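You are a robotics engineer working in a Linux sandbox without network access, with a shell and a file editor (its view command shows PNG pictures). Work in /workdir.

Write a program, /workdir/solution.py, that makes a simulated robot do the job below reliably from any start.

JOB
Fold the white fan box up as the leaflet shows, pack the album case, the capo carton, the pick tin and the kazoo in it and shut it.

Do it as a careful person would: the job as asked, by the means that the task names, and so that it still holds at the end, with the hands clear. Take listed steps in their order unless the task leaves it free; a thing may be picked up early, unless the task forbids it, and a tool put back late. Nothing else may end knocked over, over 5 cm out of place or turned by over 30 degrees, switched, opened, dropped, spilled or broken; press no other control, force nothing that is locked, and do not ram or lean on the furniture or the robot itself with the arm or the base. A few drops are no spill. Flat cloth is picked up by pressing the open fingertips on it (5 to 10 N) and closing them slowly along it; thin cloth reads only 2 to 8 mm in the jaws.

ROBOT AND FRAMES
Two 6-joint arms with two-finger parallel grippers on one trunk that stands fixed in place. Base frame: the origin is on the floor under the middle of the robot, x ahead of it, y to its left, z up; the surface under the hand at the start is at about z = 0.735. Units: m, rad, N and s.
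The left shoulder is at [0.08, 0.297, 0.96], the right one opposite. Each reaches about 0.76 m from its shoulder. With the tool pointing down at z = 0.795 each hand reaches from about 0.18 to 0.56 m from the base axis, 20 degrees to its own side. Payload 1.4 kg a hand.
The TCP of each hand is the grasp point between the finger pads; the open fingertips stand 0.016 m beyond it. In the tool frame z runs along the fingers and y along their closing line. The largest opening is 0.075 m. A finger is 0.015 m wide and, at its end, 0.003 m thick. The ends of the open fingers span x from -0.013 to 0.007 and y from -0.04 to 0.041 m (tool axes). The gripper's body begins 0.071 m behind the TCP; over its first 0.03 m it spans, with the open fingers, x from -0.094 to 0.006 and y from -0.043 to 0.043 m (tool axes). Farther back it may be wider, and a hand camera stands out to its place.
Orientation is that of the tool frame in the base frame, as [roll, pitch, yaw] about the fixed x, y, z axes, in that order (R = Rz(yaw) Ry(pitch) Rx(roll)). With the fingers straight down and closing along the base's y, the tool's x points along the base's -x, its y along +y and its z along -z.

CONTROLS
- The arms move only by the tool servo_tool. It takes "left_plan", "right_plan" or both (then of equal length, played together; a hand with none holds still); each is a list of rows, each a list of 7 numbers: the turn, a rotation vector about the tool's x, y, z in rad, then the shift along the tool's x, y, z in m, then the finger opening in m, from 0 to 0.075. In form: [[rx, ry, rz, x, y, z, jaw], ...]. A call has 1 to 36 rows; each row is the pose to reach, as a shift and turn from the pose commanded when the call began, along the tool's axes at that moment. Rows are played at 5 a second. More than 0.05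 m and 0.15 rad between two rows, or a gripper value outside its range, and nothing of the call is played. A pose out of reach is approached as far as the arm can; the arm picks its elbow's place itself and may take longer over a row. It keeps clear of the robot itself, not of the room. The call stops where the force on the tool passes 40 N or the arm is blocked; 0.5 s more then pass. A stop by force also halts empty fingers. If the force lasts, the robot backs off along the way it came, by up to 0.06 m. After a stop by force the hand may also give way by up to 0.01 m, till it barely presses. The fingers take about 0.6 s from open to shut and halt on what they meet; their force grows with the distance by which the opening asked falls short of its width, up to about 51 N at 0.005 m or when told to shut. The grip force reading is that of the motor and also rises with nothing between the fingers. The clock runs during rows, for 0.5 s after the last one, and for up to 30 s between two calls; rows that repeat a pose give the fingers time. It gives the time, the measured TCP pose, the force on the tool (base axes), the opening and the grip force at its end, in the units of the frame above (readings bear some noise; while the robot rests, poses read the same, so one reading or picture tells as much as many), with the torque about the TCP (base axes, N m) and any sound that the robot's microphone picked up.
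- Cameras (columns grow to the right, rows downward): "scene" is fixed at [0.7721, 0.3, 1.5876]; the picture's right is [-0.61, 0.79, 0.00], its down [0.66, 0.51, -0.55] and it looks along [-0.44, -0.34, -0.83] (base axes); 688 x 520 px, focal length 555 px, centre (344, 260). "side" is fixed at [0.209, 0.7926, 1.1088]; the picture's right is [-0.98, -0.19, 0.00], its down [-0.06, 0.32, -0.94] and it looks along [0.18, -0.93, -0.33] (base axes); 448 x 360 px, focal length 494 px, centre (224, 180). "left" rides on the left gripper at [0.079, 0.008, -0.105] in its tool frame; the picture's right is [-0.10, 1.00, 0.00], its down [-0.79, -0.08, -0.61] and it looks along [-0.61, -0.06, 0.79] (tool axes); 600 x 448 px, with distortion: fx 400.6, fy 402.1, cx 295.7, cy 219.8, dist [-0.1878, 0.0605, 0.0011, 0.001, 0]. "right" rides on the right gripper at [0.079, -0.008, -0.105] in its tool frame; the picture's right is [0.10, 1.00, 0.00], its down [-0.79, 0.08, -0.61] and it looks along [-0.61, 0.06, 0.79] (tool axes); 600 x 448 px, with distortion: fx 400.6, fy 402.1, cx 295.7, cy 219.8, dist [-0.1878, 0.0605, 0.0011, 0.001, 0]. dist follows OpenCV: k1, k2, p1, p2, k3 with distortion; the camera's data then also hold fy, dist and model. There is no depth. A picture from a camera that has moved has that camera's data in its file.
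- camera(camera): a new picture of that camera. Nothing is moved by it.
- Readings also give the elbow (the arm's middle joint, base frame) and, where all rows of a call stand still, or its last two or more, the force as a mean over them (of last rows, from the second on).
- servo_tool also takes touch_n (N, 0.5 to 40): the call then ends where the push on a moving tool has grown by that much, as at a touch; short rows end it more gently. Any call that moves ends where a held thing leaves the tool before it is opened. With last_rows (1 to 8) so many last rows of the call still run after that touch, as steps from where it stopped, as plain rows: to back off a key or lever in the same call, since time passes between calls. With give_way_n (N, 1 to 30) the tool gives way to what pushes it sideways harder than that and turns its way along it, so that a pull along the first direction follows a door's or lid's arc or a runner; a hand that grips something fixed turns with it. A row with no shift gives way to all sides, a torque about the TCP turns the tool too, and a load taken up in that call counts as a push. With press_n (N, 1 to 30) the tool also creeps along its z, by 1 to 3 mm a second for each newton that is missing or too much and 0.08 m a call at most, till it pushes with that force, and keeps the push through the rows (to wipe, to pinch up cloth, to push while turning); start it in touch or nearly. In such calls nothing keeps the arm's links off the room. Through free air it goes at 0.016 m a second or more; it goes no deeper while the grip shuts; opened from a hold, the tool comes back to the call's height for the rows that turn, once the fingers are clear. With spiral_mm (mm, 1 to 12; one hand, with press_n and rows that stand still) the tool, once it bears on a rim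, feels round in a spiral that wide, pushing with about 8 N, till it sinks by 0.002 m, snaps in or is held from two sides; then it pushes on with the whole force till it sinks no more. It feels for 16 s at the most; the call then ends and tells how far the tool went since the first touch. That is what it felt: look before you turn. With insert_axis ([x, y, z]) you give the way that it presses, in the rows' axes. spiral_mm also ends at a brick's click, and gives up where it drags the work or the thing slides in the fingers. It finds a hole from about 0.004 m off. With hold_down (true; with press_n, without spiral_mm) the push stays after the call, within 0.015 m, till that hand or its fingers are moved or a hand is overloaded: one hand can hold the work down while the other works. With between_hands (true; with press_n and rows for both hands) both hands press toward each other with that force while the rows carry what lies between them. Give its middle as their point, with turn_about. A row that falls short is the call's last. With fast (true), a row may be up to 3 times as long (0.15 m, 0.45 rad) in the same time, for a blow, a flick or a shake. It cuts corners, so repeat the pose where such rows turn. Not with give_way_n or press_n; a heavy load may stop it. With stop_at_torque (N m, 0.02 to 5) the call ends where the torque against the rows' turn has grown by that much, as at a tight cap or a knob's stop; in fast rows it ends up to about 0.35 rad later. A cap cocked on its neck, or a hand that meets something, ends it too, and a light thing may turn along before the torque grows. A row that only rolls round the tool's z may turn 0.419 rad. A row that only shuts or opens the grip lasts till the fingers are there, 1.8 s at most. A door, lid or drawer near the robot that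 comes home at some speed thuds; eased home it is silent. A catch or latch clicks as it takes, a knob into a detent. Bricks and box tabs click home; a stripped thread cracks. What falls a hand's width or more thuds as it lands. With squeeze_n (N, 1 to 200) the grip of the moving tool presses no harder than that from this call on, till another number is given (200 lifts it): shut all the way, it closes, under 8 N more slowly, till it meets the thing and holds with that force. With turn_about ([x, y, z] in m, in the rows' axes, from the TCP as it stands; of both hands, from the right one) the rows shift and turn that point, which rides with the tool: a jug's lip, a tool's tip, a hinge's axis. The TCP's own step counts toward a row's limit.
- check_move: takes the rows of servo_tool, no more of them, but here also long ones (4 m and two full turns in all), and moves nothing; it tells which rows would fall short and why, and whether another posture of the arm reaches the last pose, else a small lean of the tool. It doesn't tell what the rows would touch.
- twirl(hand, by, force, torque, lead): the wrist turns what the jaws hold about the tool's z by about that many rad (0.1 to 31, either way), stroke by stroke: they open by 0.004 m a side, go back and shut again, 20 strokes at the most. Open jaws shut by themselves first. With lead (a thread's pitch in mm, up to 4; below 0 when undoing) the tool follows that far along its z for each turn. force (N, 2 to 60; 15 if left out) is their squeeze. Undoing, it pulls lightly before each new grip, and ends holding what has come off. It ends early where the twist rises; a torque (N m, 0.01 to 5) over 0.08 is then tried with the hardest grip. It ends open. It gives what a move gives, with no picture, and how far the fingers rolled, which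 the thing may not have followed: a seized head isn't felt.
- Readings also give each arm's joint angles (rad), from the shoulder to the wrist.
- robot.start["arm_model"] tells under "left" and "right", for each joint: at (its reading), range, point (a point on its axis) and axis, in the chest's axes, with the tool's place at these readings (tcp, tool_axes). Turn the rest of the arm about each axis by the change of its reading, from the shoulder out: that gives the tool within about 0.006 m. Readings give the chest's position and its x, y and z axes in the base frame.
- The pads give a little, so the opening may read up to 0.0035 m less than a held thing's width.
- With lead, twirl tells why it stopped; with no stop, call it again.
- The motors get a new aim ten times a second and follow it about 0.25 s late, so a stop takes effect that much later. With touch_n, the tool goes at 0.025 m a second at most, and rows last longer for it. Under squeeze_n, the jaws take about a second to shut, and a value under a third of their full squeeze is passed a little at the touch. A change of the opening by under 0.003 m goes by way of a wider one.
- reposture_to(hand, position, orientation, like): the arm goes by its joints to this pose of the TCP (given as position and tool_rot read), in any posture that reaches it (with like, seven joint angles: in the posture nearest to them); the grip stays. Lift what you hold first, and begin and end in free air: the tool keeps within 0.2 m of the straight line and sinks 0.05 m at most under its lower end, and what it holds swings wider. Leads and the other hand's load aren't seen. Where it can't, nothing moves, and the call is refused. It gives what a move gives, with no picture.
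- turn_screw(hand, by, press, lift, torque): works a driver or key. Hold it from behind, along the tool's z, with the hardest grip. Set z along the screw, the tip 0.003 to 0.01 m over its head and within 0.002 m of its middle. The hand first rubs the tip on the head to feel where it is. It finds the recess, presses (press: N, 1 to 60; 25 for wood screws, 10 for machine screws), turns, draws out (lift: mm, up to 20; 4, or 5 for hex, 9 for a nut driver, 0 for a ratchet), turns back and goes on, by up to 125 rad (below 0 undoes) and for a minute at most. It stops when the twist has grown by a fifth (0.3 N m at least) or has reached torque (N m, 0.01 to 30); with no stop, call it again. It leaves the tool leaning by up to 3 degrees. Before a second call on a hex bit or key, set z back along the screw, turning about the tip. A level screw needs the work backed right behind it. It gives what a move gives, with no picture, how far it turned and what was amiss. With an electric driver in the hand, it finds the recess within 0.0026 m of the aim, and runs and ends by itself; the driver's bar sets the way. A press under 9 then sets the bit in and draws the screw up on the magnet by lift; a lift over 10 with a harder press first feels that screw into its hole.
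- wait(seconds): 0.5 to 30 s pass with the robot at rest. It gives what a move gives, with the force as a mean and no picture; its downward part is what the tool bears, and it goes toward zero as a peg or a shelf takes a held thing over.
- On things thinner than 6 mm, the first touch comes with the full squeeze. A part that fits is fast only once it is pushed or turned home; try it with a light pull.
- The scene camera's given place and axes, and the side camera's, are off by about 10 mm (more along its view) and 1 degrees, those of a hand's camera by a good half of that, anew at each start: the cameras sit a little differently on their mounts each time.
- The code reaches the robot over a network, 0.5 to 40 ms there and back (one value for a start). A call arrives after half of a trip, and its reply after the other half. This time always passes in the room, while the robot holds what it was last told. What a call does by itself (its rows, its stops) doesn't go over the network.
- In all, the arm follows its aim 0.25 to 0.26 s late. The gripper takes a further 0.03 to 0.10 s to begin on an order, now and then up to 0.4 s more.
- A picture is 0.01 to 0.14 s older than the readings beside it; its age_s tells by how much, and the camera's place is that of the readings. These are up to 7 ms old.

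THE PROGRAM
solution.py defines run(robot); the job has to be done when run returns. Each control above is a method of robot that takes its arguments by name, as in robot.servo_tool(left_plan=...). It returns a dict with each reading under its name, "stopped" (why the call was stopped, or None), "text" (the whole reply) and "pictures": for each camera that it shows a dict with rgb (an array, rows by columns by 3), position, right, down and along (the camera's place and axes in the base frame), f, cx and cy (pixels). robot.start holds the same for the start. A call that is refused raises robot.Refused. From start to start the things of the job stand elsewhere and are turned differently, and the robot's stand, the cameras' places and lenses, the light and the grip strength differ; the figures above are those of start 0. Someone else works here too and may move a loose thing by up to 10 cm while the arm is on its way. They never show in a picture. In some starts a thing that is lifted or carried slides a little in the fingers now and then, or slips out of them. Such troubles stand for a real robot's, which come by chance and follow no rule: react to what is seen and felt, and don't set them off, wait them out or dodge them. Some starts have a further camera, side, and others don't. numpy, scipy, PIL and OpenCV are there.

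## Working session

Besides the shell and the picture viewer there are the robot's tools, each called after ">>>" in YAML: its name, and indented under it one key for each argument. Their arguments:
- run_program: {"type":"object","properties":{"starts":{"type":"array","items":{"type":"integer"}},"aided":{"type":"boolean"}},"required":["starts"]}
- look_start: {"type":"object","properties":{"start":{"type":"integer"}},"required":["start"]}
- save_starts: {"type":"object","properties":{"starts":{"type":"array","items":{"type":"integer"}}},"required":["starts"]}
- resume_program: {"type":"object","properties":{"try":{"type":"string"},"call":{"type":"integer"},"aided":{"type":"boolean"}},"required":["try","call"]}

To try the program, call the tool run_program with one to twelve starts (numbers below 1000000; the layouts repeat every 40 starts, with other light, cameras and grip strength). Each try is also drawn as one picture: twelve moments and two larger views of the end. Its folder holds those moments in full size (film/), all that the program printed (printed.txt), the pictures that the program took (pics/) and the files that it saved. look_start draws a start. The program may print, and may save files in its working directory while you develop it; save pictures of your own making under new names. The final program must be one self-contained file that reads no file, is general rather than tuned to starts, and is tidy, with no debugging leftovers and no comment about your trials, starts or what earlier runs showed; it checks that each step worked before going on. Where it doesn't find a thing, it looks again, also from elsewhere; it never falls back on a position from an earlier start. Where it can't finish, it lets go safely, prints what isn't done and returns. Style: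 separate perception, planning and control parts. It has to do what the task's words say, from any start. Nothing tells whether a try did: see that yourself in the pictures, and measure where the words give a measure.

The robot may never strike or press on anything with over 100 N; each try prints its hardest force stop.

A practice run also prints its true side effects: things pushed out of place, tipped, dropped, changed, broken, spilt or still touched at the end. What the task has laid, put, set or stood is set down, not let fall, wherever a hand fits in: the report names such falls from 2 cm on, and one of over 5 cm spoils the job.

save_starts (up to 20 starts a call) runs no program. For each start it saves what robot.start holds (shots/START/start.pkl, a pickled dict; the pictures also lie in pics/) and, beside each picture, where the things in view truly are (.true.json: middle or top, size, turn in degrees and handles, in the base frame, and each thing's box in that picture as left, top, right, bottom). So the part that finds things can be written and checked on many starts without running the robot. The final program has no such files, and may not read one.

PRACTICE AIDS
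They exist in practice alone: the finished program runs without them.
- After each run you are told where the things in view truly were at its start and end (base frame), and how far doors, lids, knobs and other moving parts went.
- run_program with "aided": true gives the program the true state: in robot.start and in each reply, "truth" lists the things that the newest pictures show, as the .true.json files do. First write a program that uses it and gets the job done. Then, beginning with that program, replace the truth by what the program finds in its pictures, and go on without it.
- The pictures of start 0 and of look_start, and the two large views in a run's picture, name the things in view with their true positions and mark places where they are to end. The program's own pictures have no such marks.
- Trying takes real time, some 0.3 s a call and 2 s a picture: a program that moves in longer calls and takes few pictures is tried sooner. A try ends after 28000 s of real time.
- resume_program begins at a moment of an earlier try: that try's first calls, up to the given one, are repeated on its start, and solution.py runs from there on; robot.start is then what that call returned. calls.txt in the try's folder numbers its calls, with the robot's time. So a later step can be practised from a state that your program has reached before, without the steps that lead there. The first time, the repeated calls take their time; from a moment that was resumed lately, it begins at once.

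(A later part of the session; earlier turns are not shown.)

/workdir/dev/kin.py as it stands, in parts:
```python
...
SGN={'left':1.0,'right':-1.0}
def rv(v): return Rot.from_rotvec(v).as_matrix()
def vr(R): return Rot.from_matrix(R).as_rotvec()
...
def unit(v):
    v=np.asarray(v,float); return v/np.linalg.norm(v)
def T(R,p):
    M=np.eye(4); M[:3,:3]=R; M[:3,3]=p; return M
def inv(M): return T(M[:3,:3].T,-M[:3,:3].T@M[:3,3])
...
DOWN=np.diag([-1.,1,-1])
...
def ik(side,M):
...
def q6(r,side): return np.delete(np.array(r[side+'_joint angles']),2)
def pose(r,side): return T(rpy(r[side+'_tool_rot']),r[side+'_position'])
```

```bash
cd /workdir; cat > dev/lib.py <<'E'
import pickle, time
import numpy as np
from kin import *
np.set_printoptions(precision=4,suppress=True,linewidth=170)
def lerp(A,B,f):
    return T(A[:3,:3]@rv(f*vr(A[:3,:3].T@B[:3,:3])),A[:3,3]+f*(B[:3,3]-A[:3,3]))
def gap(A,B): return np.linalg.norm(B[:3,3]-A[:3,3]),np.linalg.norm(vr(A[:3,:3].T@B[:3,:3]))
def ori(yaw=0,lean=0,toward=0):
    """tool down, turned by yaw about z, then fingers leaned by `lean` toward heading `toward` (deg)"""
    t=np.radians(toward)
    return rv(np.radians(lean)*np.array([np.sin(t),-np.cos(t),0]))@rv(Z*np.radians(yaw))@DOWN
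class Rig:
    def __init__(s,robot):
        s.robot=robot; s.r=robot.start; s.log=[]; s.n=0
        if 'left_position' not in s.r: s.r=robot.wait(seconds=0.5)
        s.cmd={h:pose(s.r,h) for h in SGN}; s.jaw={h:min(.075,s.r[h+'_width']) for h in SGN}
        s.truth=robot.start.get('truth')
    def pose(s,h): return pose(s.r,h)
    def p(s,h): return np.array(s.r[h+'_position'])
    def f(s,h): return np.array(s.r.get(h+'_mean force',s.r[h+'_contact_force']))
    def rec(s,r,**k):
        s.truth=r.get('truth',s.truth)
        s.log.append(dict(r={a:b for a,b in s.r.items() if a!='pictures'},cmd=dict(s.cmd),truth=s.truth,**k))
    def rows(s,plans,**kw):
        a={}
        for h,pl in plans.items():
            I=inv(s.cmd[h]); a[h+'_plan']=[[*map(float,vr((I@M)[:3,:3])),*map(float,(I@M)[:3,3]),float(j)] for M,j in pl]
        s.r=r=s.robot.servo_tool(**a,**kw); s.n+=1
        for h,pl in plans.items():
            s.cmd[h]=pl[-1][0] if not r['stopped'] else s.pose(h); s.jaw[h]=pl[-1][1]
        if r['stopped']: print('  stopped:',r['stopped'])
        s.rec(r); return r
    def path(s,h,ways,jaw=None,v=0.04,w=0.13):
        out=[];A=s.cmd[h]; j=s.jaw[h] if jaw is None else jaw
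        for B in ways:
            if isinstance(B,tuple): B,j=B
            d,a=gap(A,B); n=max(1,int(np.ceil(max(d/v,a/w))))
            out+=[(lerp(A,B,(k+1)/n),j) for k in range(n)]; A=B
        return out
    def go(s,h,*ways,jaw=None,v=0.04,w=0.13,hold=0,**kw):
        pl=s.path(h,ways,jaw,v,w); pl+=[pl[-1]]*hold
        for k in range(0,len(pl),36):
            r=s.rows({h:pl[k:k+36]},**kw)
            if r['stopped']: break
        return r
    def wait(s,t=0.5):
        s.r=s.robot.wait(seconds=t); s.n+=1; s.rec(s.r)
    def cam(s,*cs):
        for c in cs:
            r=s.robot.camera(camera=c); s.n+=1; s.rec(r,cam=c,pic=r['pictures'][c],n=s.n)
        return r['pictures'][c]
    def th(s): return {t['name'].replace('white fan box ',''):t for t in s.truth}
    def box(s):
        t=s.th(); b=t['white fan box']; yaw=np.radians(b['yaw']+180)
        return T(rv(Z*yaw),[b['centre'][0],b['centre'][1],0.735])
    def angles(s):
        t=s.th(); b=t['white fan box']
        return f"box {b['centre']} y{b['yaw']} t{b['tilt']} | "+' '.join(f"{''.join(w[0] for w in n.split()).upper()}={v['now']:.0f}" for n,v in sorted(t.items()) if 'now' in v and abs(v['now'])>0.4)
    def err(s,h):
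        E=s.pose(h); C=s.cmd[h]
        return (E[:3,3]-C[:3,3])*1000,np.degrees(vr(E[:3,:3]@C[:3,:3].T))
    def save(s): pickle.dump(s.log,open('log.pkl','wb'))
E
cat > solution.py <<'E'
import sys; sys.path.insert(0,'/workdir/dev')
from lib import *
def run(robot):
    g=Rig(robot); B=g.box()
    try:
        home=dict(g.cmd)
        g.go('left',T(ori(),[0.3,0.35,1.0]))
        rng=np.random.default_rng(1)
        for h,cands in (('right',[(0,-.1),(0,.08),(0,-.22)]),('left',[(0,0.05),(0,.1)])):
            n=0
            while n<(14 if h=='right' else 8):
                u,v=cands[n%len(cands)]; tgt=(B@[u,v,0,1])[:3]
                R=ori(rng.uniform(-80,80),rng.uniform(0,35),rng.uniform(0,360))
                look=R@unit([-0.42,0,0.9]); d=rng.uniform(0.24,0.36)
                if look[2]>-0.75: continue
                p=tgt-d*look-R@[0.079,0,-0.105]; M=T(R,p)
                if p[2]<0.81 or p[0]<0.22 or p[0]>B[0,3]+0.08 or ik(h,M)[1]<0.15: continue
                g.go(h,M); g.cam(h); n+=1
                print(h,p,*g.err(h),g.f(h))
            g.go(h,T(ori(),[0.3,-0.45,1.0]) if h=='right' else home[h])
            g.cam('scene')
        g.go('right',g.cmd['right'],jaw=0,hold=3); g.cam('right')
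    finally: g.save()
E
```

```text
(no output)
```

>>> run_program:
  starts: [0]
  aided: true

```text
start 0: the program ran to its end; ended at 58 s after 51 calls; force stops 0; side effects: none; picture: runs/004_start0/film.png
truly, at the start (base frame, m): white fan box middle [0.335, -0.064, 0.736], turned -172.0 degrees; album case middle [0.357, 0.255, 0.754], turned -84.0 degrees; white fan box inside top [0.335, -0.066, 0.738], turned -172.0 degrees; capo carton middle [0.432, 0.265, 0.755], turned -81.0 degrees; pick tin middle [0.279, 0.245, 0.753], turned -87.0 degrees; kazoo middle [0.501, 0.274, 0.756], turned -86.0 degrees; white fan box right side middle [0.218, -0.081, 0.736], turned to 0.0 degrees (shut 90.0, open 0.0); white fan box front wall middle [0.32, 0.043, 0.736], turned to -0.0 degrees (shut 90.0, open 0.0); white fan box right front ear middle [0.203, 0.026, 0.736], turned to -0.0 degrees (shut 90.0, open 0.0); white fan box wall top middle [0.316, 0.073, 0.736], turned to -0.0 degrees (shut 90.0, open 0.0); white fan box inner wall middle [0.312, 0.102, 0.736], turned to 0.0 degrees (shut 90.0, open 0.0); white fan box right back ear middle [0.233, -0.187, 0.736], turned to 0.0 degrees (shut 90.0, open 0.0); white fan box back wall middle [0.35, -0.171, 0.736], turned to -0.0 degrees (shut 90.0, open 0.0); white fan box left side middle [0.452, -0.048, 0.736], turned to 0.0 degrees (shut 90.0, open 0.0); white fan box left front ear middle [0.437, 0.059, 0.736], turned to -0.0 degrees (shut 90.0, open 0.0); goods board middle [0.39, 0.259, 0.739], turned -82.0 degrees
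truly, at the end (base frame, m): white fan box middle [0.335, -0.064, 0.736], turned -172.0 degrees; album case middle [0.357, 0.255, 0.754], turned -84.0 degrees; white fan box inside top [0.335, -0.066, 0.738], turned -172.0 degrees; capo carton middle [0.432, 0.265, 0.755], turned -81.0 degrees; pick tin middle [0.279, 0.245, 0.753], turned -87.0 degrees; kazoo middle [0.501, 0.274, 0.756], turned -86.0 degrees; white fan box lid flap middle [0.378, -0.371, 0.736], turned to 0.0 degrees (shut 90.0, open 0.0); goods board middle [0.39, 0.259, 0.739], turned -82.0 degrees; white fan box right lid wing middle [0.258, -0.292, 0.736], turned to 0.0 degrees (shut 90.0, open 0.0); white fan box inner wall middle [0.312, 0.102, 0.736], turned to 0.0 degrees (shut 90.0, open 0.0); white fan box lid middle [0.364, -0.273, 0.736], turned to 0.0 degrees (shut 90.0, open 0.0); white fan box wall top middle [0.316, 0.073, 0.736], turned to -0.0 degrees (shut 90.0, open 0.0); white fan box front wall middle [0.32, 0.043, 0.736], turned to -0.0 degrees (shut 90.0, open 0.0); white fan box left front ear middle [0.437, 0.059, 0.736], turned to -0.0 degrees (shut 90.0, open 0.0); white fan box left lid wing middle [0.471, -0.262, 0.736], turned to 0.0 degrees (shut 90.0, open 0.0); white fan box right front ear middle [0.203, 0.026, 0.736], turned to -0.0 degrees (shut 90.0, open 0.0)
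truly, parts that move: white fan box right side turns from 90 (shut) to 0 (open) degrees: 0 at the start, 0 to 0 on the way, 0 at the end; white fan box front wall turns from 90 (shut) to 0 (open) degrees: -0 at the start, -0 to -0 on the way, -0 at the end; white fan box right front ear turns from 90 (shut) to 0 (open) degrees: -0 at the start, -0 to -0 on the way, -0 at the end; white fan box wall top turns from 90 (shut) to 0 (open) degrees: -0 at the start, -0 to -0 on the way, -0 at the end; white fan box inner wall turns from 90 (shut) to 0 (open) degrees: 0 at the start, 0 to 0 on the way, 0 at the end; white fan box right back ear turns from 90 (shut) to 0 (open) degrees: 0 at the start, 0 to 0 on the way, 0 at the end; white fan box back wall turns from 90 (shut) to 0 (open) degrees: -0 at the start, -0 to -0 on the way, -0 at the end; white fan box left side turns from 90 (shut) to 0 (open) degrees: 0 at the start, 0 to 0 on the way, 0 at the end
right [ 0.2932 -0.107   0.8774] [-1.4384  0.0525 -1.3722] [-0.0938  0.9525  0.9488] [1.2 1.7 0.8]
right [0.2745 0.0112 0.9061] [2.2218 1.0748 1.5241] [ 0.2609 -0.5984 -0.6229] [-0.4 -0.3  0.4]
right [ 0.351  -0.3354  0.8937] [-2.8759  0.0694  1.6441] [-0.7471 -0.2984 -0.0009] [-3.6  1.4 -0.8]
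right [ 0.3201 -0.1661  0.8776] [ 2.479  -0.5155  2.1282] [0.1162 0.1169 0.3019] [1.5 1.  0.4]
right [ 0.2854 -0.0192  0.848 ] [1.1065 0.4465 5.1072] [ 0.3735 -0.3467  0.1268] [ 0.4 -0.2  1.7]
right [ 0.2806 -0.2623  0.8812] [1.2882 1.6728 0.8893] [ 0.233   0.1921 -0.5619] [1.1 0.7 0.3]
right [ 0.3018 -0.1276  0.9258] [-1.7608  0.0506 -3.3727] [-0.7513  0.7469  0.6538] [1.2 0.9 1.3]
right [ 0.2847 -0.0588  0.9057] [-0.7364 -4.4344  0.8985] [-0.4575  0.1001 -0.6012] [0.1 0.6 0.1]
right [ 0.3803 -0.287   0.8515] [0.5533 3.0985 5.5716] [ 0.4261 -0.6688 -0.4055] [-1.4  0.  -0.8]
right [ 0.2376 -0.096   0.9118] [-1.6416 -0.6425 -0.2882] [0.4751 0.0627 0.0839] [-0.3 -2.  -1.1]
right [0.2915 0.0211 0.8706] [-1.144  -2.2645  1.1035] [-0.1799 -0.5074 -0.0254] [-2.  -3.3 -0.7]
right [ 0.3448 -0.302   0.8658] [-0.0742 -1.5605 -0.8918] [-0.3254  0.4541 -0.1877] [ 1.3  0.4 -0.4]
right [ 0.3284 -0.1286  0.8646] [ 1.5963 -1.3229  2.7381] [ 0.1912 -0.1204 -0.0331] [-2.2 -1.9 -1.2]
right [0.2819 0.0272 0.8933] [ 1.2279 -4.1913  0.86  ] [-0.0316 -0.3658  0.4077] [-2.5 -2.7 -0.4]
left [ 0.2471 -0.0027  0.9057] [-3.795   4.7038  0.2283] [ 0.4278  0.5708 -0.4715] [-0.6  2.2 -0.2]
left [0.3273 0.018  0.8715] [-3.4327  2.4295  0.1949] [ 0.0421 -0.5599 -0.5654] [-2.3  1.8 -1.1]
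left [0.3062 0.0367 0.8939] [ 1.2641  2.6153 -5.5098] [1.0497 0.8587 0.5942] [ 0.6  0.5 -1.5]
left [0.2926 0.1011 0.8752] [-1.0526  1.0408 -3.1335] [ 0.7311  0.0025 -0.4211] [ 1.9 -0.8 -0.2]
left [ 0.2729 -0.0285  0.8613] [-1.7737  2.392   2.6079] [-0.378   0.1359 -0.4516] [-1.3  2.9 -1.3]
left [0.2816 0.0675 0.9329] [ 0.2405 -0.3485 -1.6581] [ 0.5831  0.2124 -0.5889] [ 1.6 -1.   1. ]
left [0.3164 0.0593 0.8918] [-1.0028  1.9494 -0.6601] [ 0.3547 -0.4347  0.6985] [-3.8  0.5 -0.5]
left [0.3011 0.0247 0.8633] [-0.3001  0.1551  3.9182] [-0.5715  0.2979  0.8007] [-1.4  0.7  0.9]
```

```bash
cd /workdir; cat > dev/mont.py <<'E'
import sys,glob,cv2,numpy as np
def mont(ims,cols,w,out='/workdir/dev/v/a.png',labels=None):
    h=int(w*0.755); t=[]
    for k,i in enumerate(ims):
        i=cv2.resize(i,(w,h),interpolation=cv2.INTER_AREA if i.shape[1]>w else cv2.INTER_CUBIC)
        if labels: cv2.putText(i,labels[k],(4,16),0,0.5,(0,255,255),1,cv2.LINE_AA)
        t.append(i)
    while len(t)%cols: t.append(np.zeros_like(t[0]))
    cv2.imwrite(out,np.vstack([np.hstack(t[r:r+cols]) for r in range(0,len(t),cols)]))
if __name__=='__main__':
    cols,w=int(sys.argv[1]),int(sys.argv[2]); fs=sys.argv[3:]
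    mont([cv2.imread(f) for f in fs],cols,w,labels=[f.split('/')[-1][:-4] for f in fs])
E
ls runs/004_start0/pics/*.png | xargs -n1 basename | tr '\n' ' '; python3 dev/mont.py 3 600 runs/004_start0/pics/0{03,05,07,13,15,19,33,37,51}*.png
```

```text
000_left.png 000_right.png 000_scene.png 000_side.png 003_right.png 005_right.png 008_right.png 010_right.png 012_right.png 015_right.png 017_right.png 020_right.png 022_right.png 024_right.png 027_right.png 029_right.png 031_right.png 034_right.png 036_scene.png 038_left.png 040_left.png 043_left.png 045_left.png 047_left.png 050_left.png 052_left.png 055_left.png 057_scene.png 059_right.png [ WARN:0@0.029] global loadsave.cpp:275 findDecoder imread_('runs/004_start0/pics/007*.png'): can't open/read file: check file path/integrity
[ WARN:0@0.029] global loadsave.cpp:275 findDecoder imread_('runs/004_start0/pics/013*.png'): can't open/read file: check file path/integrity
[ WARN:0@0.038] global loadsave.cpp:275 findDecoder imread_('runs/004_start0/pics/019*.png'): can't open/read file: check file path/integrity
[ WARN:0@0.038] global loadsave.cpp:275 findDecoder imread_('runs/004_start0/pics/033*.png'): can't open/read file: check file path/integrity
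[ WARN:0@0.038] global loadsave.cpp:275 findDecoder imread_('runs/004_start0/pics/037*.png'): can't open/read file: check file path/integrity
[ WARN:0@0.038] global loadsave.cpp:275 findDecoder imread_('runs/004_start0/pics/051*.png'): can't open/read file: check file path/integrity
Traceback (most recent call last):
  File "/workdir/dev/mont.py", line 12, in <module>
    mont([cv2.imread(f) for f in fs],cols,w,labels=[f.split('/')[-1][:-4] for f in fs])
    ~~~~^^^^^^^^^^^^^^^^^^^^^^^^^^^^^^^^^^^^^^^^^^^^^^^^^^^^^^^^^^^^^^^^^^^^^^^^^^^^^^^
  File "/workdir/dev/mont.py", line 5, in mont
    i=cv2.resize(i,(w,h),interpolation=cv2.INTER_AREA if i.shape[1]>w else cv2.INTER_CUBIC)
                                                         ^^^^^^^
AttributeError: 'NoneType' object has no attribute 'shape'
```

View /workdir/dev/v/a.png

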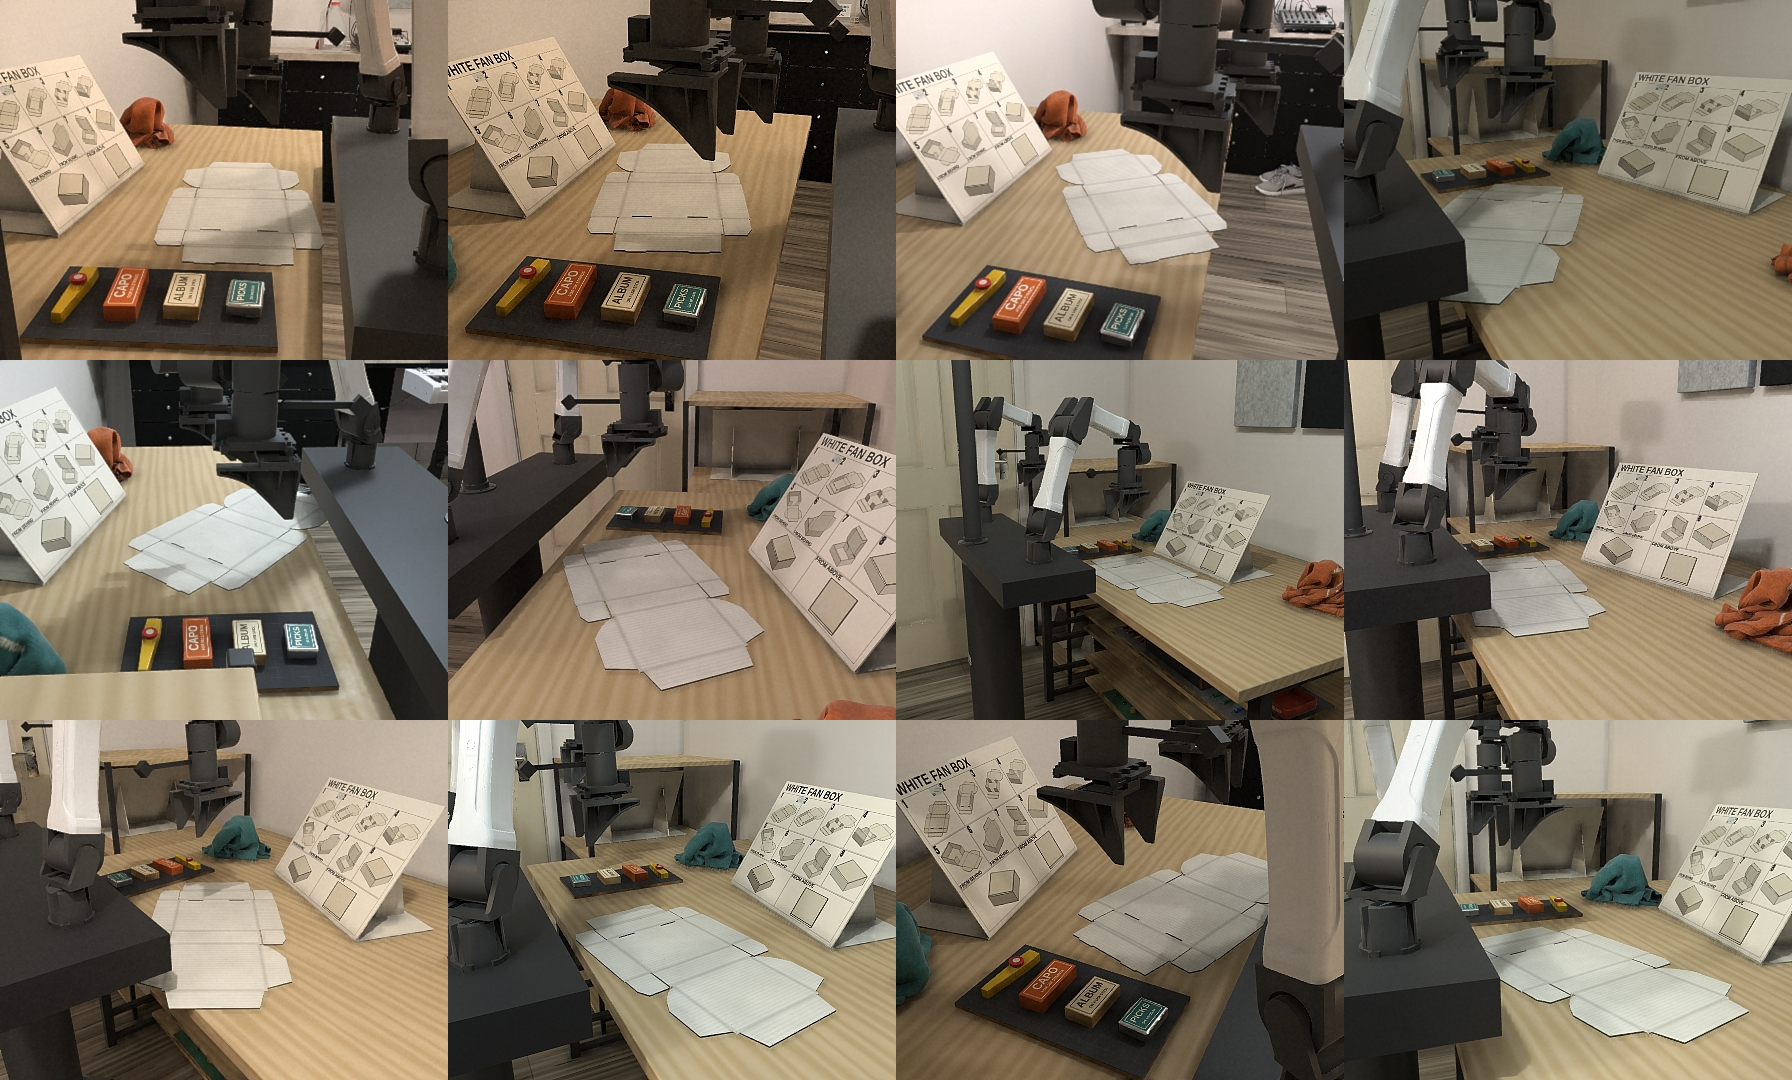

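```bash
cd /workdir; python3 dev/mont.py 3 600 runs/004_start0/pics/0{03,05,08,15,38,59}*.png
```

```text
(no output)
```

View /workdir/dev/v/a.png

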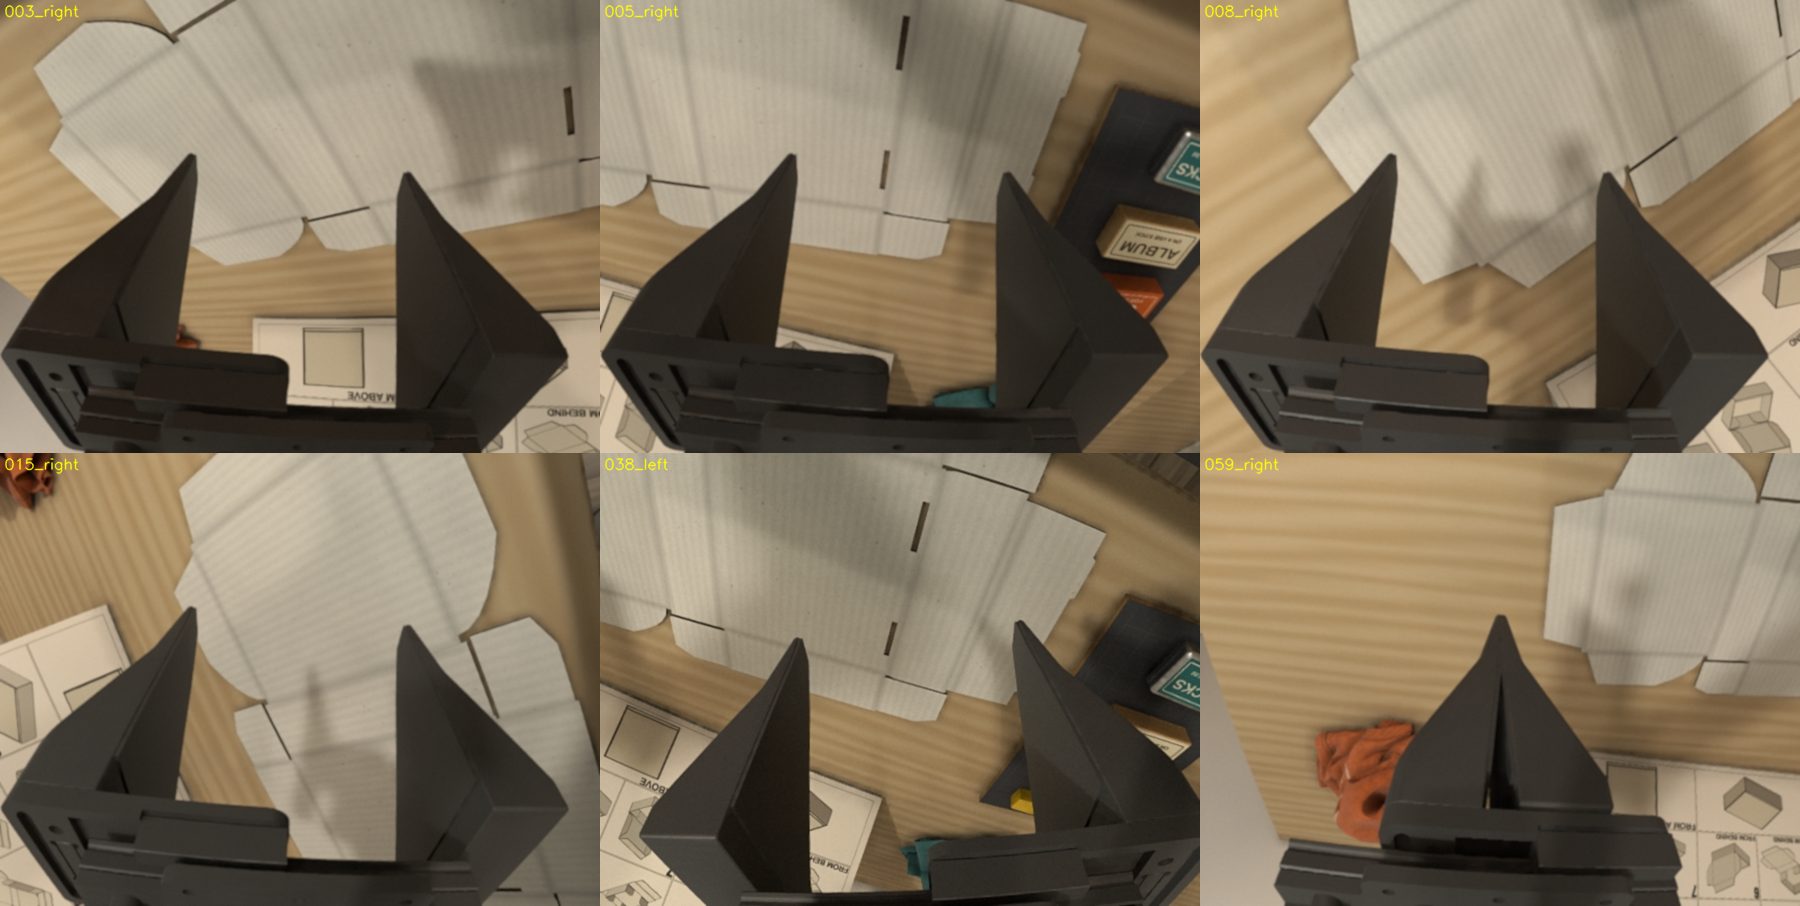

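```bash
cd /workdir; cat > dev/vis.py <<'E'
import json,pickle,cv2,numpy as np
from kin import *
def load(f):
    c=json.load(open(f[:-4]+'.json')); c['rgb']=cv2.imread(f)[:,:,::-1].copy(); return c
def camT(c):
    R=np.column_stack([c['right'],c['down'],c['along']]); u,_,v=np.linalg.svd(R)
    return T(u@v,c['position'])
def proj(c,P,C=None):
    C=camT(c) if C is None else C
    Q=(np.asarray(P,float)-C[:3,3])@C[:3,:3]; z=np.maximum(Q[...,2],1e-4); x=Q[...,0]/z; y=Q[...,1]/z
    if 'dist' in c:
        k1,k2,p1,p2,k3=c['dist']; r=np.minimum(x*x+y*y,2.0); s=1+k1*r+k2*r*r+k3*r**3
        x,y=x*s+2*p1*x*y+p2*(r+2*x*x),y*s+p1*(r+2*y*y)+2*p2*x*y
    return np.stack([c['f']*x+c['cx'],c.get('fy',c['f'])*y+c['cy']],-1)
def app(M,P): return np.asarray(P,float)@M[:3,:3].T+M[:3,3]
def rect(c,B,ur,vr_,res,z=0.003,C=None):
    u=np.arange(ur[0],ur[1],res); v=np.arange(vr_[0],vr_[1],res)
    V,U=np.meshgrid(v,u); px=proj(c,app(B,np.stack([U,V,np.full_like(U,z)],-1)),C).astype(np.float32)
    return cv2.remap(c['rgb'],px[...,0],px[...,1],cv2.INTER_CUBIC)
E
python3 - <<'E'
import sys; sys.path.insert(0,'/workdir/dev')
from vis import *
L=pickle.load(open('/workdir/runs/004_start0/log.pkl','rb'))
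Tt={}
for l in L:
    for t in l['truth']: Tt[t['name']]=t
B=T(rv(Z*np.radians(8.0)),[0.3352,-0.064,0.735])
for n,t in Tt.items():
    if 'pivot' in t: print(n[14:],np.round(app(inv(B),t['pivot'])*1000,1),np.round(app(inv(B),t['centre'])*1000,1),np.round(app(inv(B),t.get('handles',[[0,0,0]])[0])*1000,1) if 'handles' in t else '')
c=load('/workdir/runs/004_start0/pics/057_scene.png')
im=rect(c,B,(-.17,.17),(-.36,.22),0.0004)[:,:,::-1].copy()
for u in range(-160,170,20): cv2.putText(im,str(u),(0,int((u+170)/.4)+4),0,.4,(0,0,255)); cv2.line(im,(30,int((u+170)/.4)),(45,int((u+170)/.4)),(0,0,255))
for v in range(-340,220,20): cv2.putText(im,str(v),(int((v+360)/.4)-12,12),0,.4,(0,0,255)); cv2.line(im,(int((v+360)/.4),15),(int((v+360)/.4),30),(0,0,255))
cv2.imwrite('/workdir/dev/v/a.png',im)
E
```

```text
right side [-91.1  -0.3   1. ] [-118.4   -0.5    1. ] 
front wall [ 0.2 81.8  1. ] [ -0.2 108.1   1. ] 
right front ear [-118.5   78.2    1. ] [-118.4  107.5    1. ] [-113.2  130.     1. ]
wall top [  0.5 134.2   1. ] [1.000e-01 1.383e+02 1.000e+00] 
inner wall [  0.5 141.3   1. ] [1.000e-01 1.676e+02 1.000e+00] [  0.7 185.7   1. ]
right back ear [-119.2  -78.2    1. ] [-118.3 -107.6    1. ] [-114.5 -130.3    1. ]
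back wall [ -0.6 -81.7   1. ] [  -0.2 -108.     1. ] 
left side [91.6 -0.8  1. ] [117.9  -0.4   1. ] 
left front ear [118.8  78.2   1. ] [117.9 107.6   1. ] [108.  130.2   1. ]
lid [  -0.  -135.3    1. ] [  -0.6 -211.     1. ] 
left back ear [119.1 -78.3   1. ] [ 118.  -107.5    1. ] [ 107.7 -130.3    1. ]
right lid wing [ -87.5 -211.9    1. ] [-108.2 -215.     1. ] [-124. -227.    1.]
lid flap [  -0.3 -287.8    1. ] [-3.0e-01 -3.1e+02  1.0e+00] [  -0.4 -325.1    1. ]
left lid wing [  86.1 -212.1    1. ] [ 106.9 -215.     1. ] [ 123.4 -227.4    1. ]
```

View /workdir/dev/v/a.png

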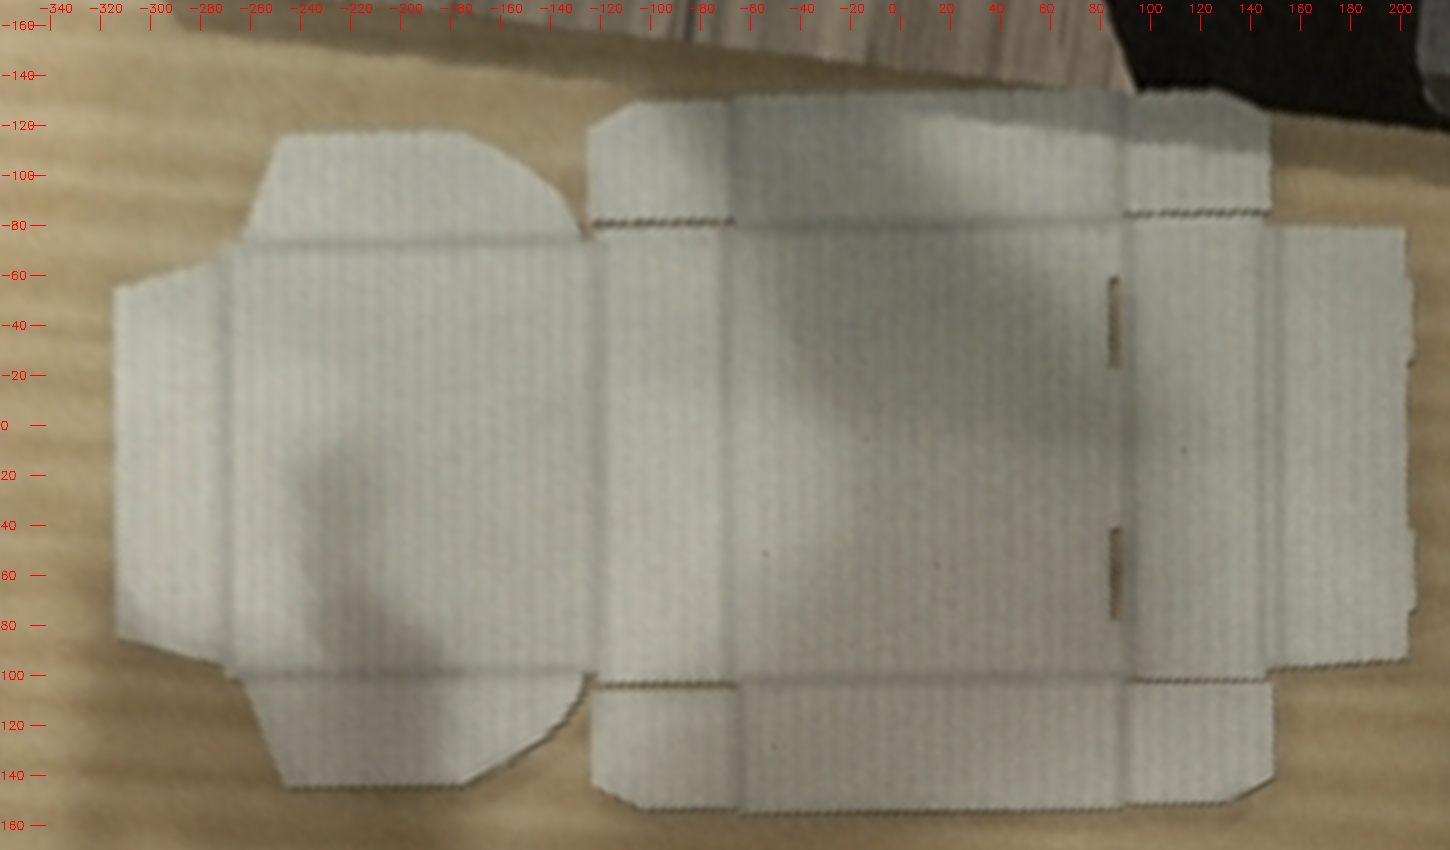

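```bash
cd /workdir; cat > dev/fit0.py <<'E'
import sys,glob; sys.path.insert(0,'/workdir/dev')
from vis import *
from scipy.optimize import least_squares
from scipy.ndimage import map_coordinates, gaussian_filter
TH=0.0025
# half outline, u>=0, mm, card on the left-hand side going along list (counter-clockwise)
HALF=[[(0,-332),(71,-332),(83,-289)],[(89,-280),(131,-263),(131,-190)],[(133,-137),(144,-120),(144,-80)],[(145,-76),(145,76)],[(144,80),(144,120),(133,137),(96,137)],[(87.5,143),(87.5,192),(68,192)],[(64,194.5),(35,194.5)],[(31,192),(0,192)],[(96,-137),(133,-137)],
 [(32,71.5),(32,76.5),(68,76.5),(68,71.5),(32,71.5)]]
def segs(H):
    S=[]
    for ch in H:
        for a,b in zip(ch[:-1],ch[1:]): S.append((a,b))
    return np.array(S,float)/1000
def samples(S,step=0.003):
    P=[];N=[];I=[]
    for k,(a,b) in enumerate(S):
        L=np.linalg.norm(b-a); n=max(1,int(L/step)); d=(b-a)/L
        for f in (np.arange(n)+.5)/n:
            for m in (1,-1):
                p=a+f*(b-a); P.append([m*p[0],p[1],TH]); N.append([m*d[1],-d[0],0]); I.append(k)
    return np.array(P),np.array(N),np.array(I)
def feat(c):
    im=c['rgb'].astype(np.float32)
    return gaussian_filter(np.log(im[...,2]+8),0.7)
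def handmask(c):
    g=c['rgb'].max(2); m=(g<70).astype(np.uint8); m=cv2.morphologyEx(m,cv2.MORPH_OPEN,np.ones((7,7)))
    return cv2.dilate(m,np.ones((15,15)))>0
def match(c,F,mask,C,P,N,rng):
    a=proj(c,P,C); t=np.cross(N,Z); tt=proj(c,P+t*1e-3,C)-a; n=np.stack([tt[:,1],-tt[:,0]],1); n/=np.linalg.norm(n,axis=1,keepdims=True)+1e-9
    n*=np.sign(((proj(c,P+N*1e-3,C)-a)*n).sum(1))[:,None]
    H,W=F.shape; ok=(a[:,0]>4)&(a[:,0]<W-5)&(a[:,1]>4)&(a[:,1]<H-5)
    s=np.arange(-rng,rng+.1,.5); tv=np.stack([-n[:,1],n[:,0]],1)
    pr=0
    for o in (-1.5,0,1.5):
        q=a[:,None]+s[None,:,None]*n[:,None]+o*tv[:,None]
        pr=pr+map_coordinates(F,[q[...,1],q[...,0]],order=1,mode='nearest')/3
    g=-(pr[:,4:]-pr[:,:-4]); s=s[2:-2]
    g=np.where(map_coordinates(mask.astype(np.uint8),[q[...,1],q[...,0]],order=0,mode='nearest')[:,2:-2]>0,0,g)
    k=np.clip(g.argmax(1),1,len(s)-2); i=np.arange(len(k)); g0,g1,g2=g[i,k-1],g[i,k],g[i,k+1]
    d=s[k]+0.5*np.clip(0.5*(g0-g2)/np.minimum(g0-2*g1+g2,-1e-6),-1,1)
    ok&=(g1>0.07)&(g0>0)&(g2>0)
    return ok,a+d[:,None]*n,n
def fitpose(c,C,P,N,ranges=(40,25,15,8,5,4,4)):
    F=feat(c); mask=handmask(c); C0=C
    for rng in ranges:
        ok,e,n=match(c,F,mask,C,P,N,rng)
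        def res(x):
            Cx=C@T(rv(x[:3]),x[3:]); D=inv(C0)@Cx
            return np.r_[((proj(c,P[ok],Cx)-e[ok])*n[ok]).sum(1),vr(D[:3,:3])/0.05*rng/8,D[:3,3]/0.015*rng/8]
        x=least_squares(res,np.zeros(6),loss='cauchy',f_scale=rng/8).x
        C=C@T(rv(x[:3]),x[3:])
    r=res(np.zeros(6))[:-6]
    return C,ok,e,n,r
if __name__=='__main__':
    np.set_printoptions(precision=1,suppress=True,linewidth=170)
    L=[l for l in pickle.load(open('/workdir/runs/004_start0/log.pkl','rb')) if l.get('cam') in('left','right')][:-1]
    B=T(rv(Z*np.radians(8.0)),[0.3352,-0.064,0.735])
    S=segs(HALF); Cs=[inv(B)@camT(l['pic']) for l in L]
    for it in range(5):
        P,N,I=samples(S); acc=[[] for _ in S]
        for j,l in enumerate(L):
            c=l['pic']; Cs[j],ok,e,n,r=fitpose(c,Cs[j],P,N,*([(4,4)] if it else []))
            l['fit']=(ok.sum(),np.median(abs(r)))
            sc=((proj(c,P+N*1e-3,Cs[j])-proj(c,P,Cs[j]))*n).sum(1)
            if l['fit'][1]<0.8:
                for k,p,v in zip(I[ok],P[ok],-r/sc[ok]): acc[k].append((abs(p[0]),p[1],v))
        for k,a in enumerate(acc):
            a=np.array(a)
            if len(a)<8: continue
            A,Bb=S[k]; d=Bb-A; f=(a[:,:2]-A)@d/(d@d); nn=unit([d[1],-d[0]])
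            if abs(d).min()<1e-6: x=np.median(a[:,2])*np.ones(2)
            else: x=least_squares(lambda x:x[0]*(1-f)+x[1]*f-a[:,2],[0,0],loss='cauchy',f_scale=.3).x
            S[k]+=np.outer(x,nn)/1000
    print((S*1000).reshape(-1,4))
    for l,C in zip(L,Cs):
        h=l['cam']; E=pose(l['r'],h); Cr=camT(l['pic']); Et=B@C@inv(Cr)@E
        print(h,l['fit'][0],round(l['fit'][1],2),'dp',(Et[:3,3]-E[:3,3])*1000,'dr world',np.degrees(vr(Et[:3,:3]@E[:3,:3].T)),'dr tool',np.degrees(vr(E[:3,:3].T@Et[:3,:3])),'dq',np.degrees(ik(h,Et)[0]-ik(h,E)[0]))
    pickle.dump((S,Cs),open('/workdir/dev/fit0.pkl','wb'))
    acc=0;w=0
    for l,C in zip(L,Cs):
        c=dict(l['pic']); m=(~handmask(c)).astype(np.float32)
        c['rgb']=np.dstack([np.log(c['rgb']+8.).astype(np.float32)*m[...,None],m]); o=rect(c,np.eye(4),(-.155,.155),(-.34,.205),0.0003,TH,C)
        acc=acc+o[...,:3]; w=w+o[...,3:]
    im=np.clip(np.exp(acc/np.maximum(w,1e-3))*1.3,0,255).astype(np.uint8)[:,:,::-1].copy()
    for u in range(-150,160,10): cv2.putText(im,str(u),(0,int((u+155)/.3)+4),0,.4,(0,0,255)); cv2.line(im,(30,int((u+155)/.3)),(45,int((u+155)/.3)),(0,0,255))
    for v in range(-320,220,20): cv2.putText(im,str(v),(int((v+340)/.3)-12,12),0,.4,(0,0,255)); cv2.line(im,(int((v+340)/.3),15),(int((v+340)/.3),30),(0,0,255))
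    cv2.imwrite('/workdir/dev/v/a.png',im)
E
time python3 dev/fit0.py
```

```text
[[   0.  -332.    71.  -332. ]
 [  70.7 -331.9   81.9 -288.7]
 [  89.  -280.   131.1 -263.3]
 [ 131.7 -263.   131.7 -190. ]
 [ 133.1 -137.1  142.3 -118.9]
 [ 142.6 -120.   142.6  -80. ]
 [ 144.9  -76.   144.9   76. ]
 [ 143.2   80.   143.2  120. ]
 [ 142.6  119.1  133.2  137.2]
 [ 133.   137.5   96.   137.5]
 [  87.7  143.    87.7  192. ]
 [  87.5  192.    68.   192. ]
 [  64.   194.9   35.   194.9]
 [  31.   191.9    0.   191.9]
 [  96.  -138.1  133.  -138.1]
 [  32.4   71.5   32.4   76.5]
 [  32.    76.2   68.    76.2]
 [  68.6   76.5   68.6   71.5]
 [  68.    72.1   32.    72.1]]
right 213 0.1 dp [ 2.6 -1.4  4.1] dr world [-2.1 -0.5  2.8] dr tool [ 1.  -1.9 -2.9] dq [ 0.8  0.6 -1.7  1.5  2.1 -2. ]
right 198 0.15 dp [ 6.  -3.4  1.3] dr world [-1.8 -1.9  2.9] dr tool [ 2.  -1.7 -2.9] dq [ 0.4  0.7 -1.6  1.   2.6 -2.5]
right 200 0.13 dp [ 1.7 -4.  -0.9] dr world [-1.4 -1.5  3.2] dr tool [ 1.7 -0.9 -3.3] dq [ 0.6 -0.1 -0.6 -0.3  1.6 -2.5]
right 161 0.13 dp [-1.  -6.   1.6] dr world [-1.7 -0.9  2.9] dr tool [ 0.6 -1.3 -3.1] dq [-0.2 -0.3 -0.6  1.1  1.4 -3.4]
right 150 0.07 dp [ 0.1 -7.4 -0.7] dr world [-2.4 -2.2  2.2] dr tool [ 0.6 -2.  -3.3] dq [-0.1 -0.9 -0.1  1.5  1.9 -3.5]
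right 160 0.17 dp [3.3 5.2 6.5] dr world [-2.5 -1.   2.4] dr tool [ 2.4  0.2 -2.6] dq [ 2.4  0.7 -1.1  1.   2.6 -0.3]
right 219 0.12 dp [ 1.7 -3.3  2.1] dr world [-2.1 -0.7  3.1] dr tool [ 1.3 -1.9 -3.1] dq [ 0.7  0.5 -1.4  1.2  2.2 -2.3]
right 230 0.13 dp [ 4.8 -1.2  4.3] dr world [-2.2 -2.6  2.4] dr tool [ 3.   0.4 -2.9] dq [ 1.1  0.1 -1.2  0.9  3.2 -1.7]
right 171 0.11 dp [7.8 6.1 3.5] dr world [-0.7 -1.2  3.4] dr tool [ 2.1  0.5 -3. ] dq [ 1.6 -0.  -1.  -0.2  1.4 -1.6]
right 205 0.1 dp [5.  3.4 3.7] dr world [-1.7 -1.1  3. ] dr tool [ 2.  -1.7 -2.5] dq [ 1.   1.  -1.7  0.8  2.3 -1.5]
right 209 0.14 dp [6.1 1.7 2.1] dr world [-1.6 -1.8  3.3] dr tool [ 2.3 -1.4 -3. ] dq [ 0.8  1.4 -2.9  1.4  2.6 -2.3]
right 206 0.18 dp [4.  4.3 5.6] dr world [-1.9 -1.2  3. ] dr tool [ 2.2  0.7 -3. ] dq [ 2.  -0.8 -0.2 -0.1  2.  -1. ]
right 154 0.1 dp [ 7.9 -0.5  3.1] dr world [-1.9 -0.5  2.5] dr tool [ 1.6 -1.5 -2.3] dq [ 0.5  1.7 -3.3  1.9  2.1 -1.8]
right 172 0.1 dp [ 4.6 -4.8  1.4] dr world [-1.8 -1.8  2.9] dr tool [ 1.2 -2.2 -3. ] dq [ 0.2  0.3 -1.2  1.   2.5 -2.7]
left 227 0.12 dp [ 8.3  5.1 -5.9] dr world [3.  0.7 2.2] dr tool [-3.2 -1.1 -1.8] dq [-0.8  2.6 -2.4  2.6  1.7  1.1]
left 176 0.1 dp [ 8.7  3.5 -3.6] dr world [3.2 0.7 1.5] dr tool [-2.3 -1.8 -2.2] dq [-0.4  3.  -4.3  3.5  2.   1.5]
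left 255 0.12 dp [ 1.9  2.2 -1.5] dr world [3.4 0.9 2.2] dr tool [-2.7  1.4 -2.8] dq [ 0.2  2.  -2.7  2.9  2.1  2.5]
left 240 0.12 dp [ 3.4 -1.1 -1.7] dr world [2.8 2.6 1.8] dr tool [-2.8  0.8 -3. ] dq [ 0.6  2.3 -3.   3.1  1.8  2.5]
left 172 0.11 dp [ 7.8  3.8 -3.8] dr world [ 2.7 -0.7  2. ] dr tool [-3.   0.  -1.5] dq [-0.5  2.5 -3.   2.7  1.9  1.5]
left 204 0.07 dp [ 8.1  5.2 -8. ] dr world [2.6 2.3 2. ] dr tool [-2.  -2.4 -2.5] dq [-0.9  3.1 -2.3  2.3  1.4  0.7]
left 240 0.09 dp [ 5.1 -1.1 -1.2] dr world [3.2 2.3 2. ] dr tool [-2.8  0.1 -3.5] dq [ 0.3  2.2 -3.5  3.4  2.   2.7]
left 183 0.07 dp [3.2 5.3 0.1] dr world [ 2.5 -0.6  1.9] dr tool [-1.1  2.4 -1.9] dq [-0.4  1.8 -2.1  2.5  1.6  1.9]
real	0m8.584s
user	0m8.269s
sys	0m0.858s
```

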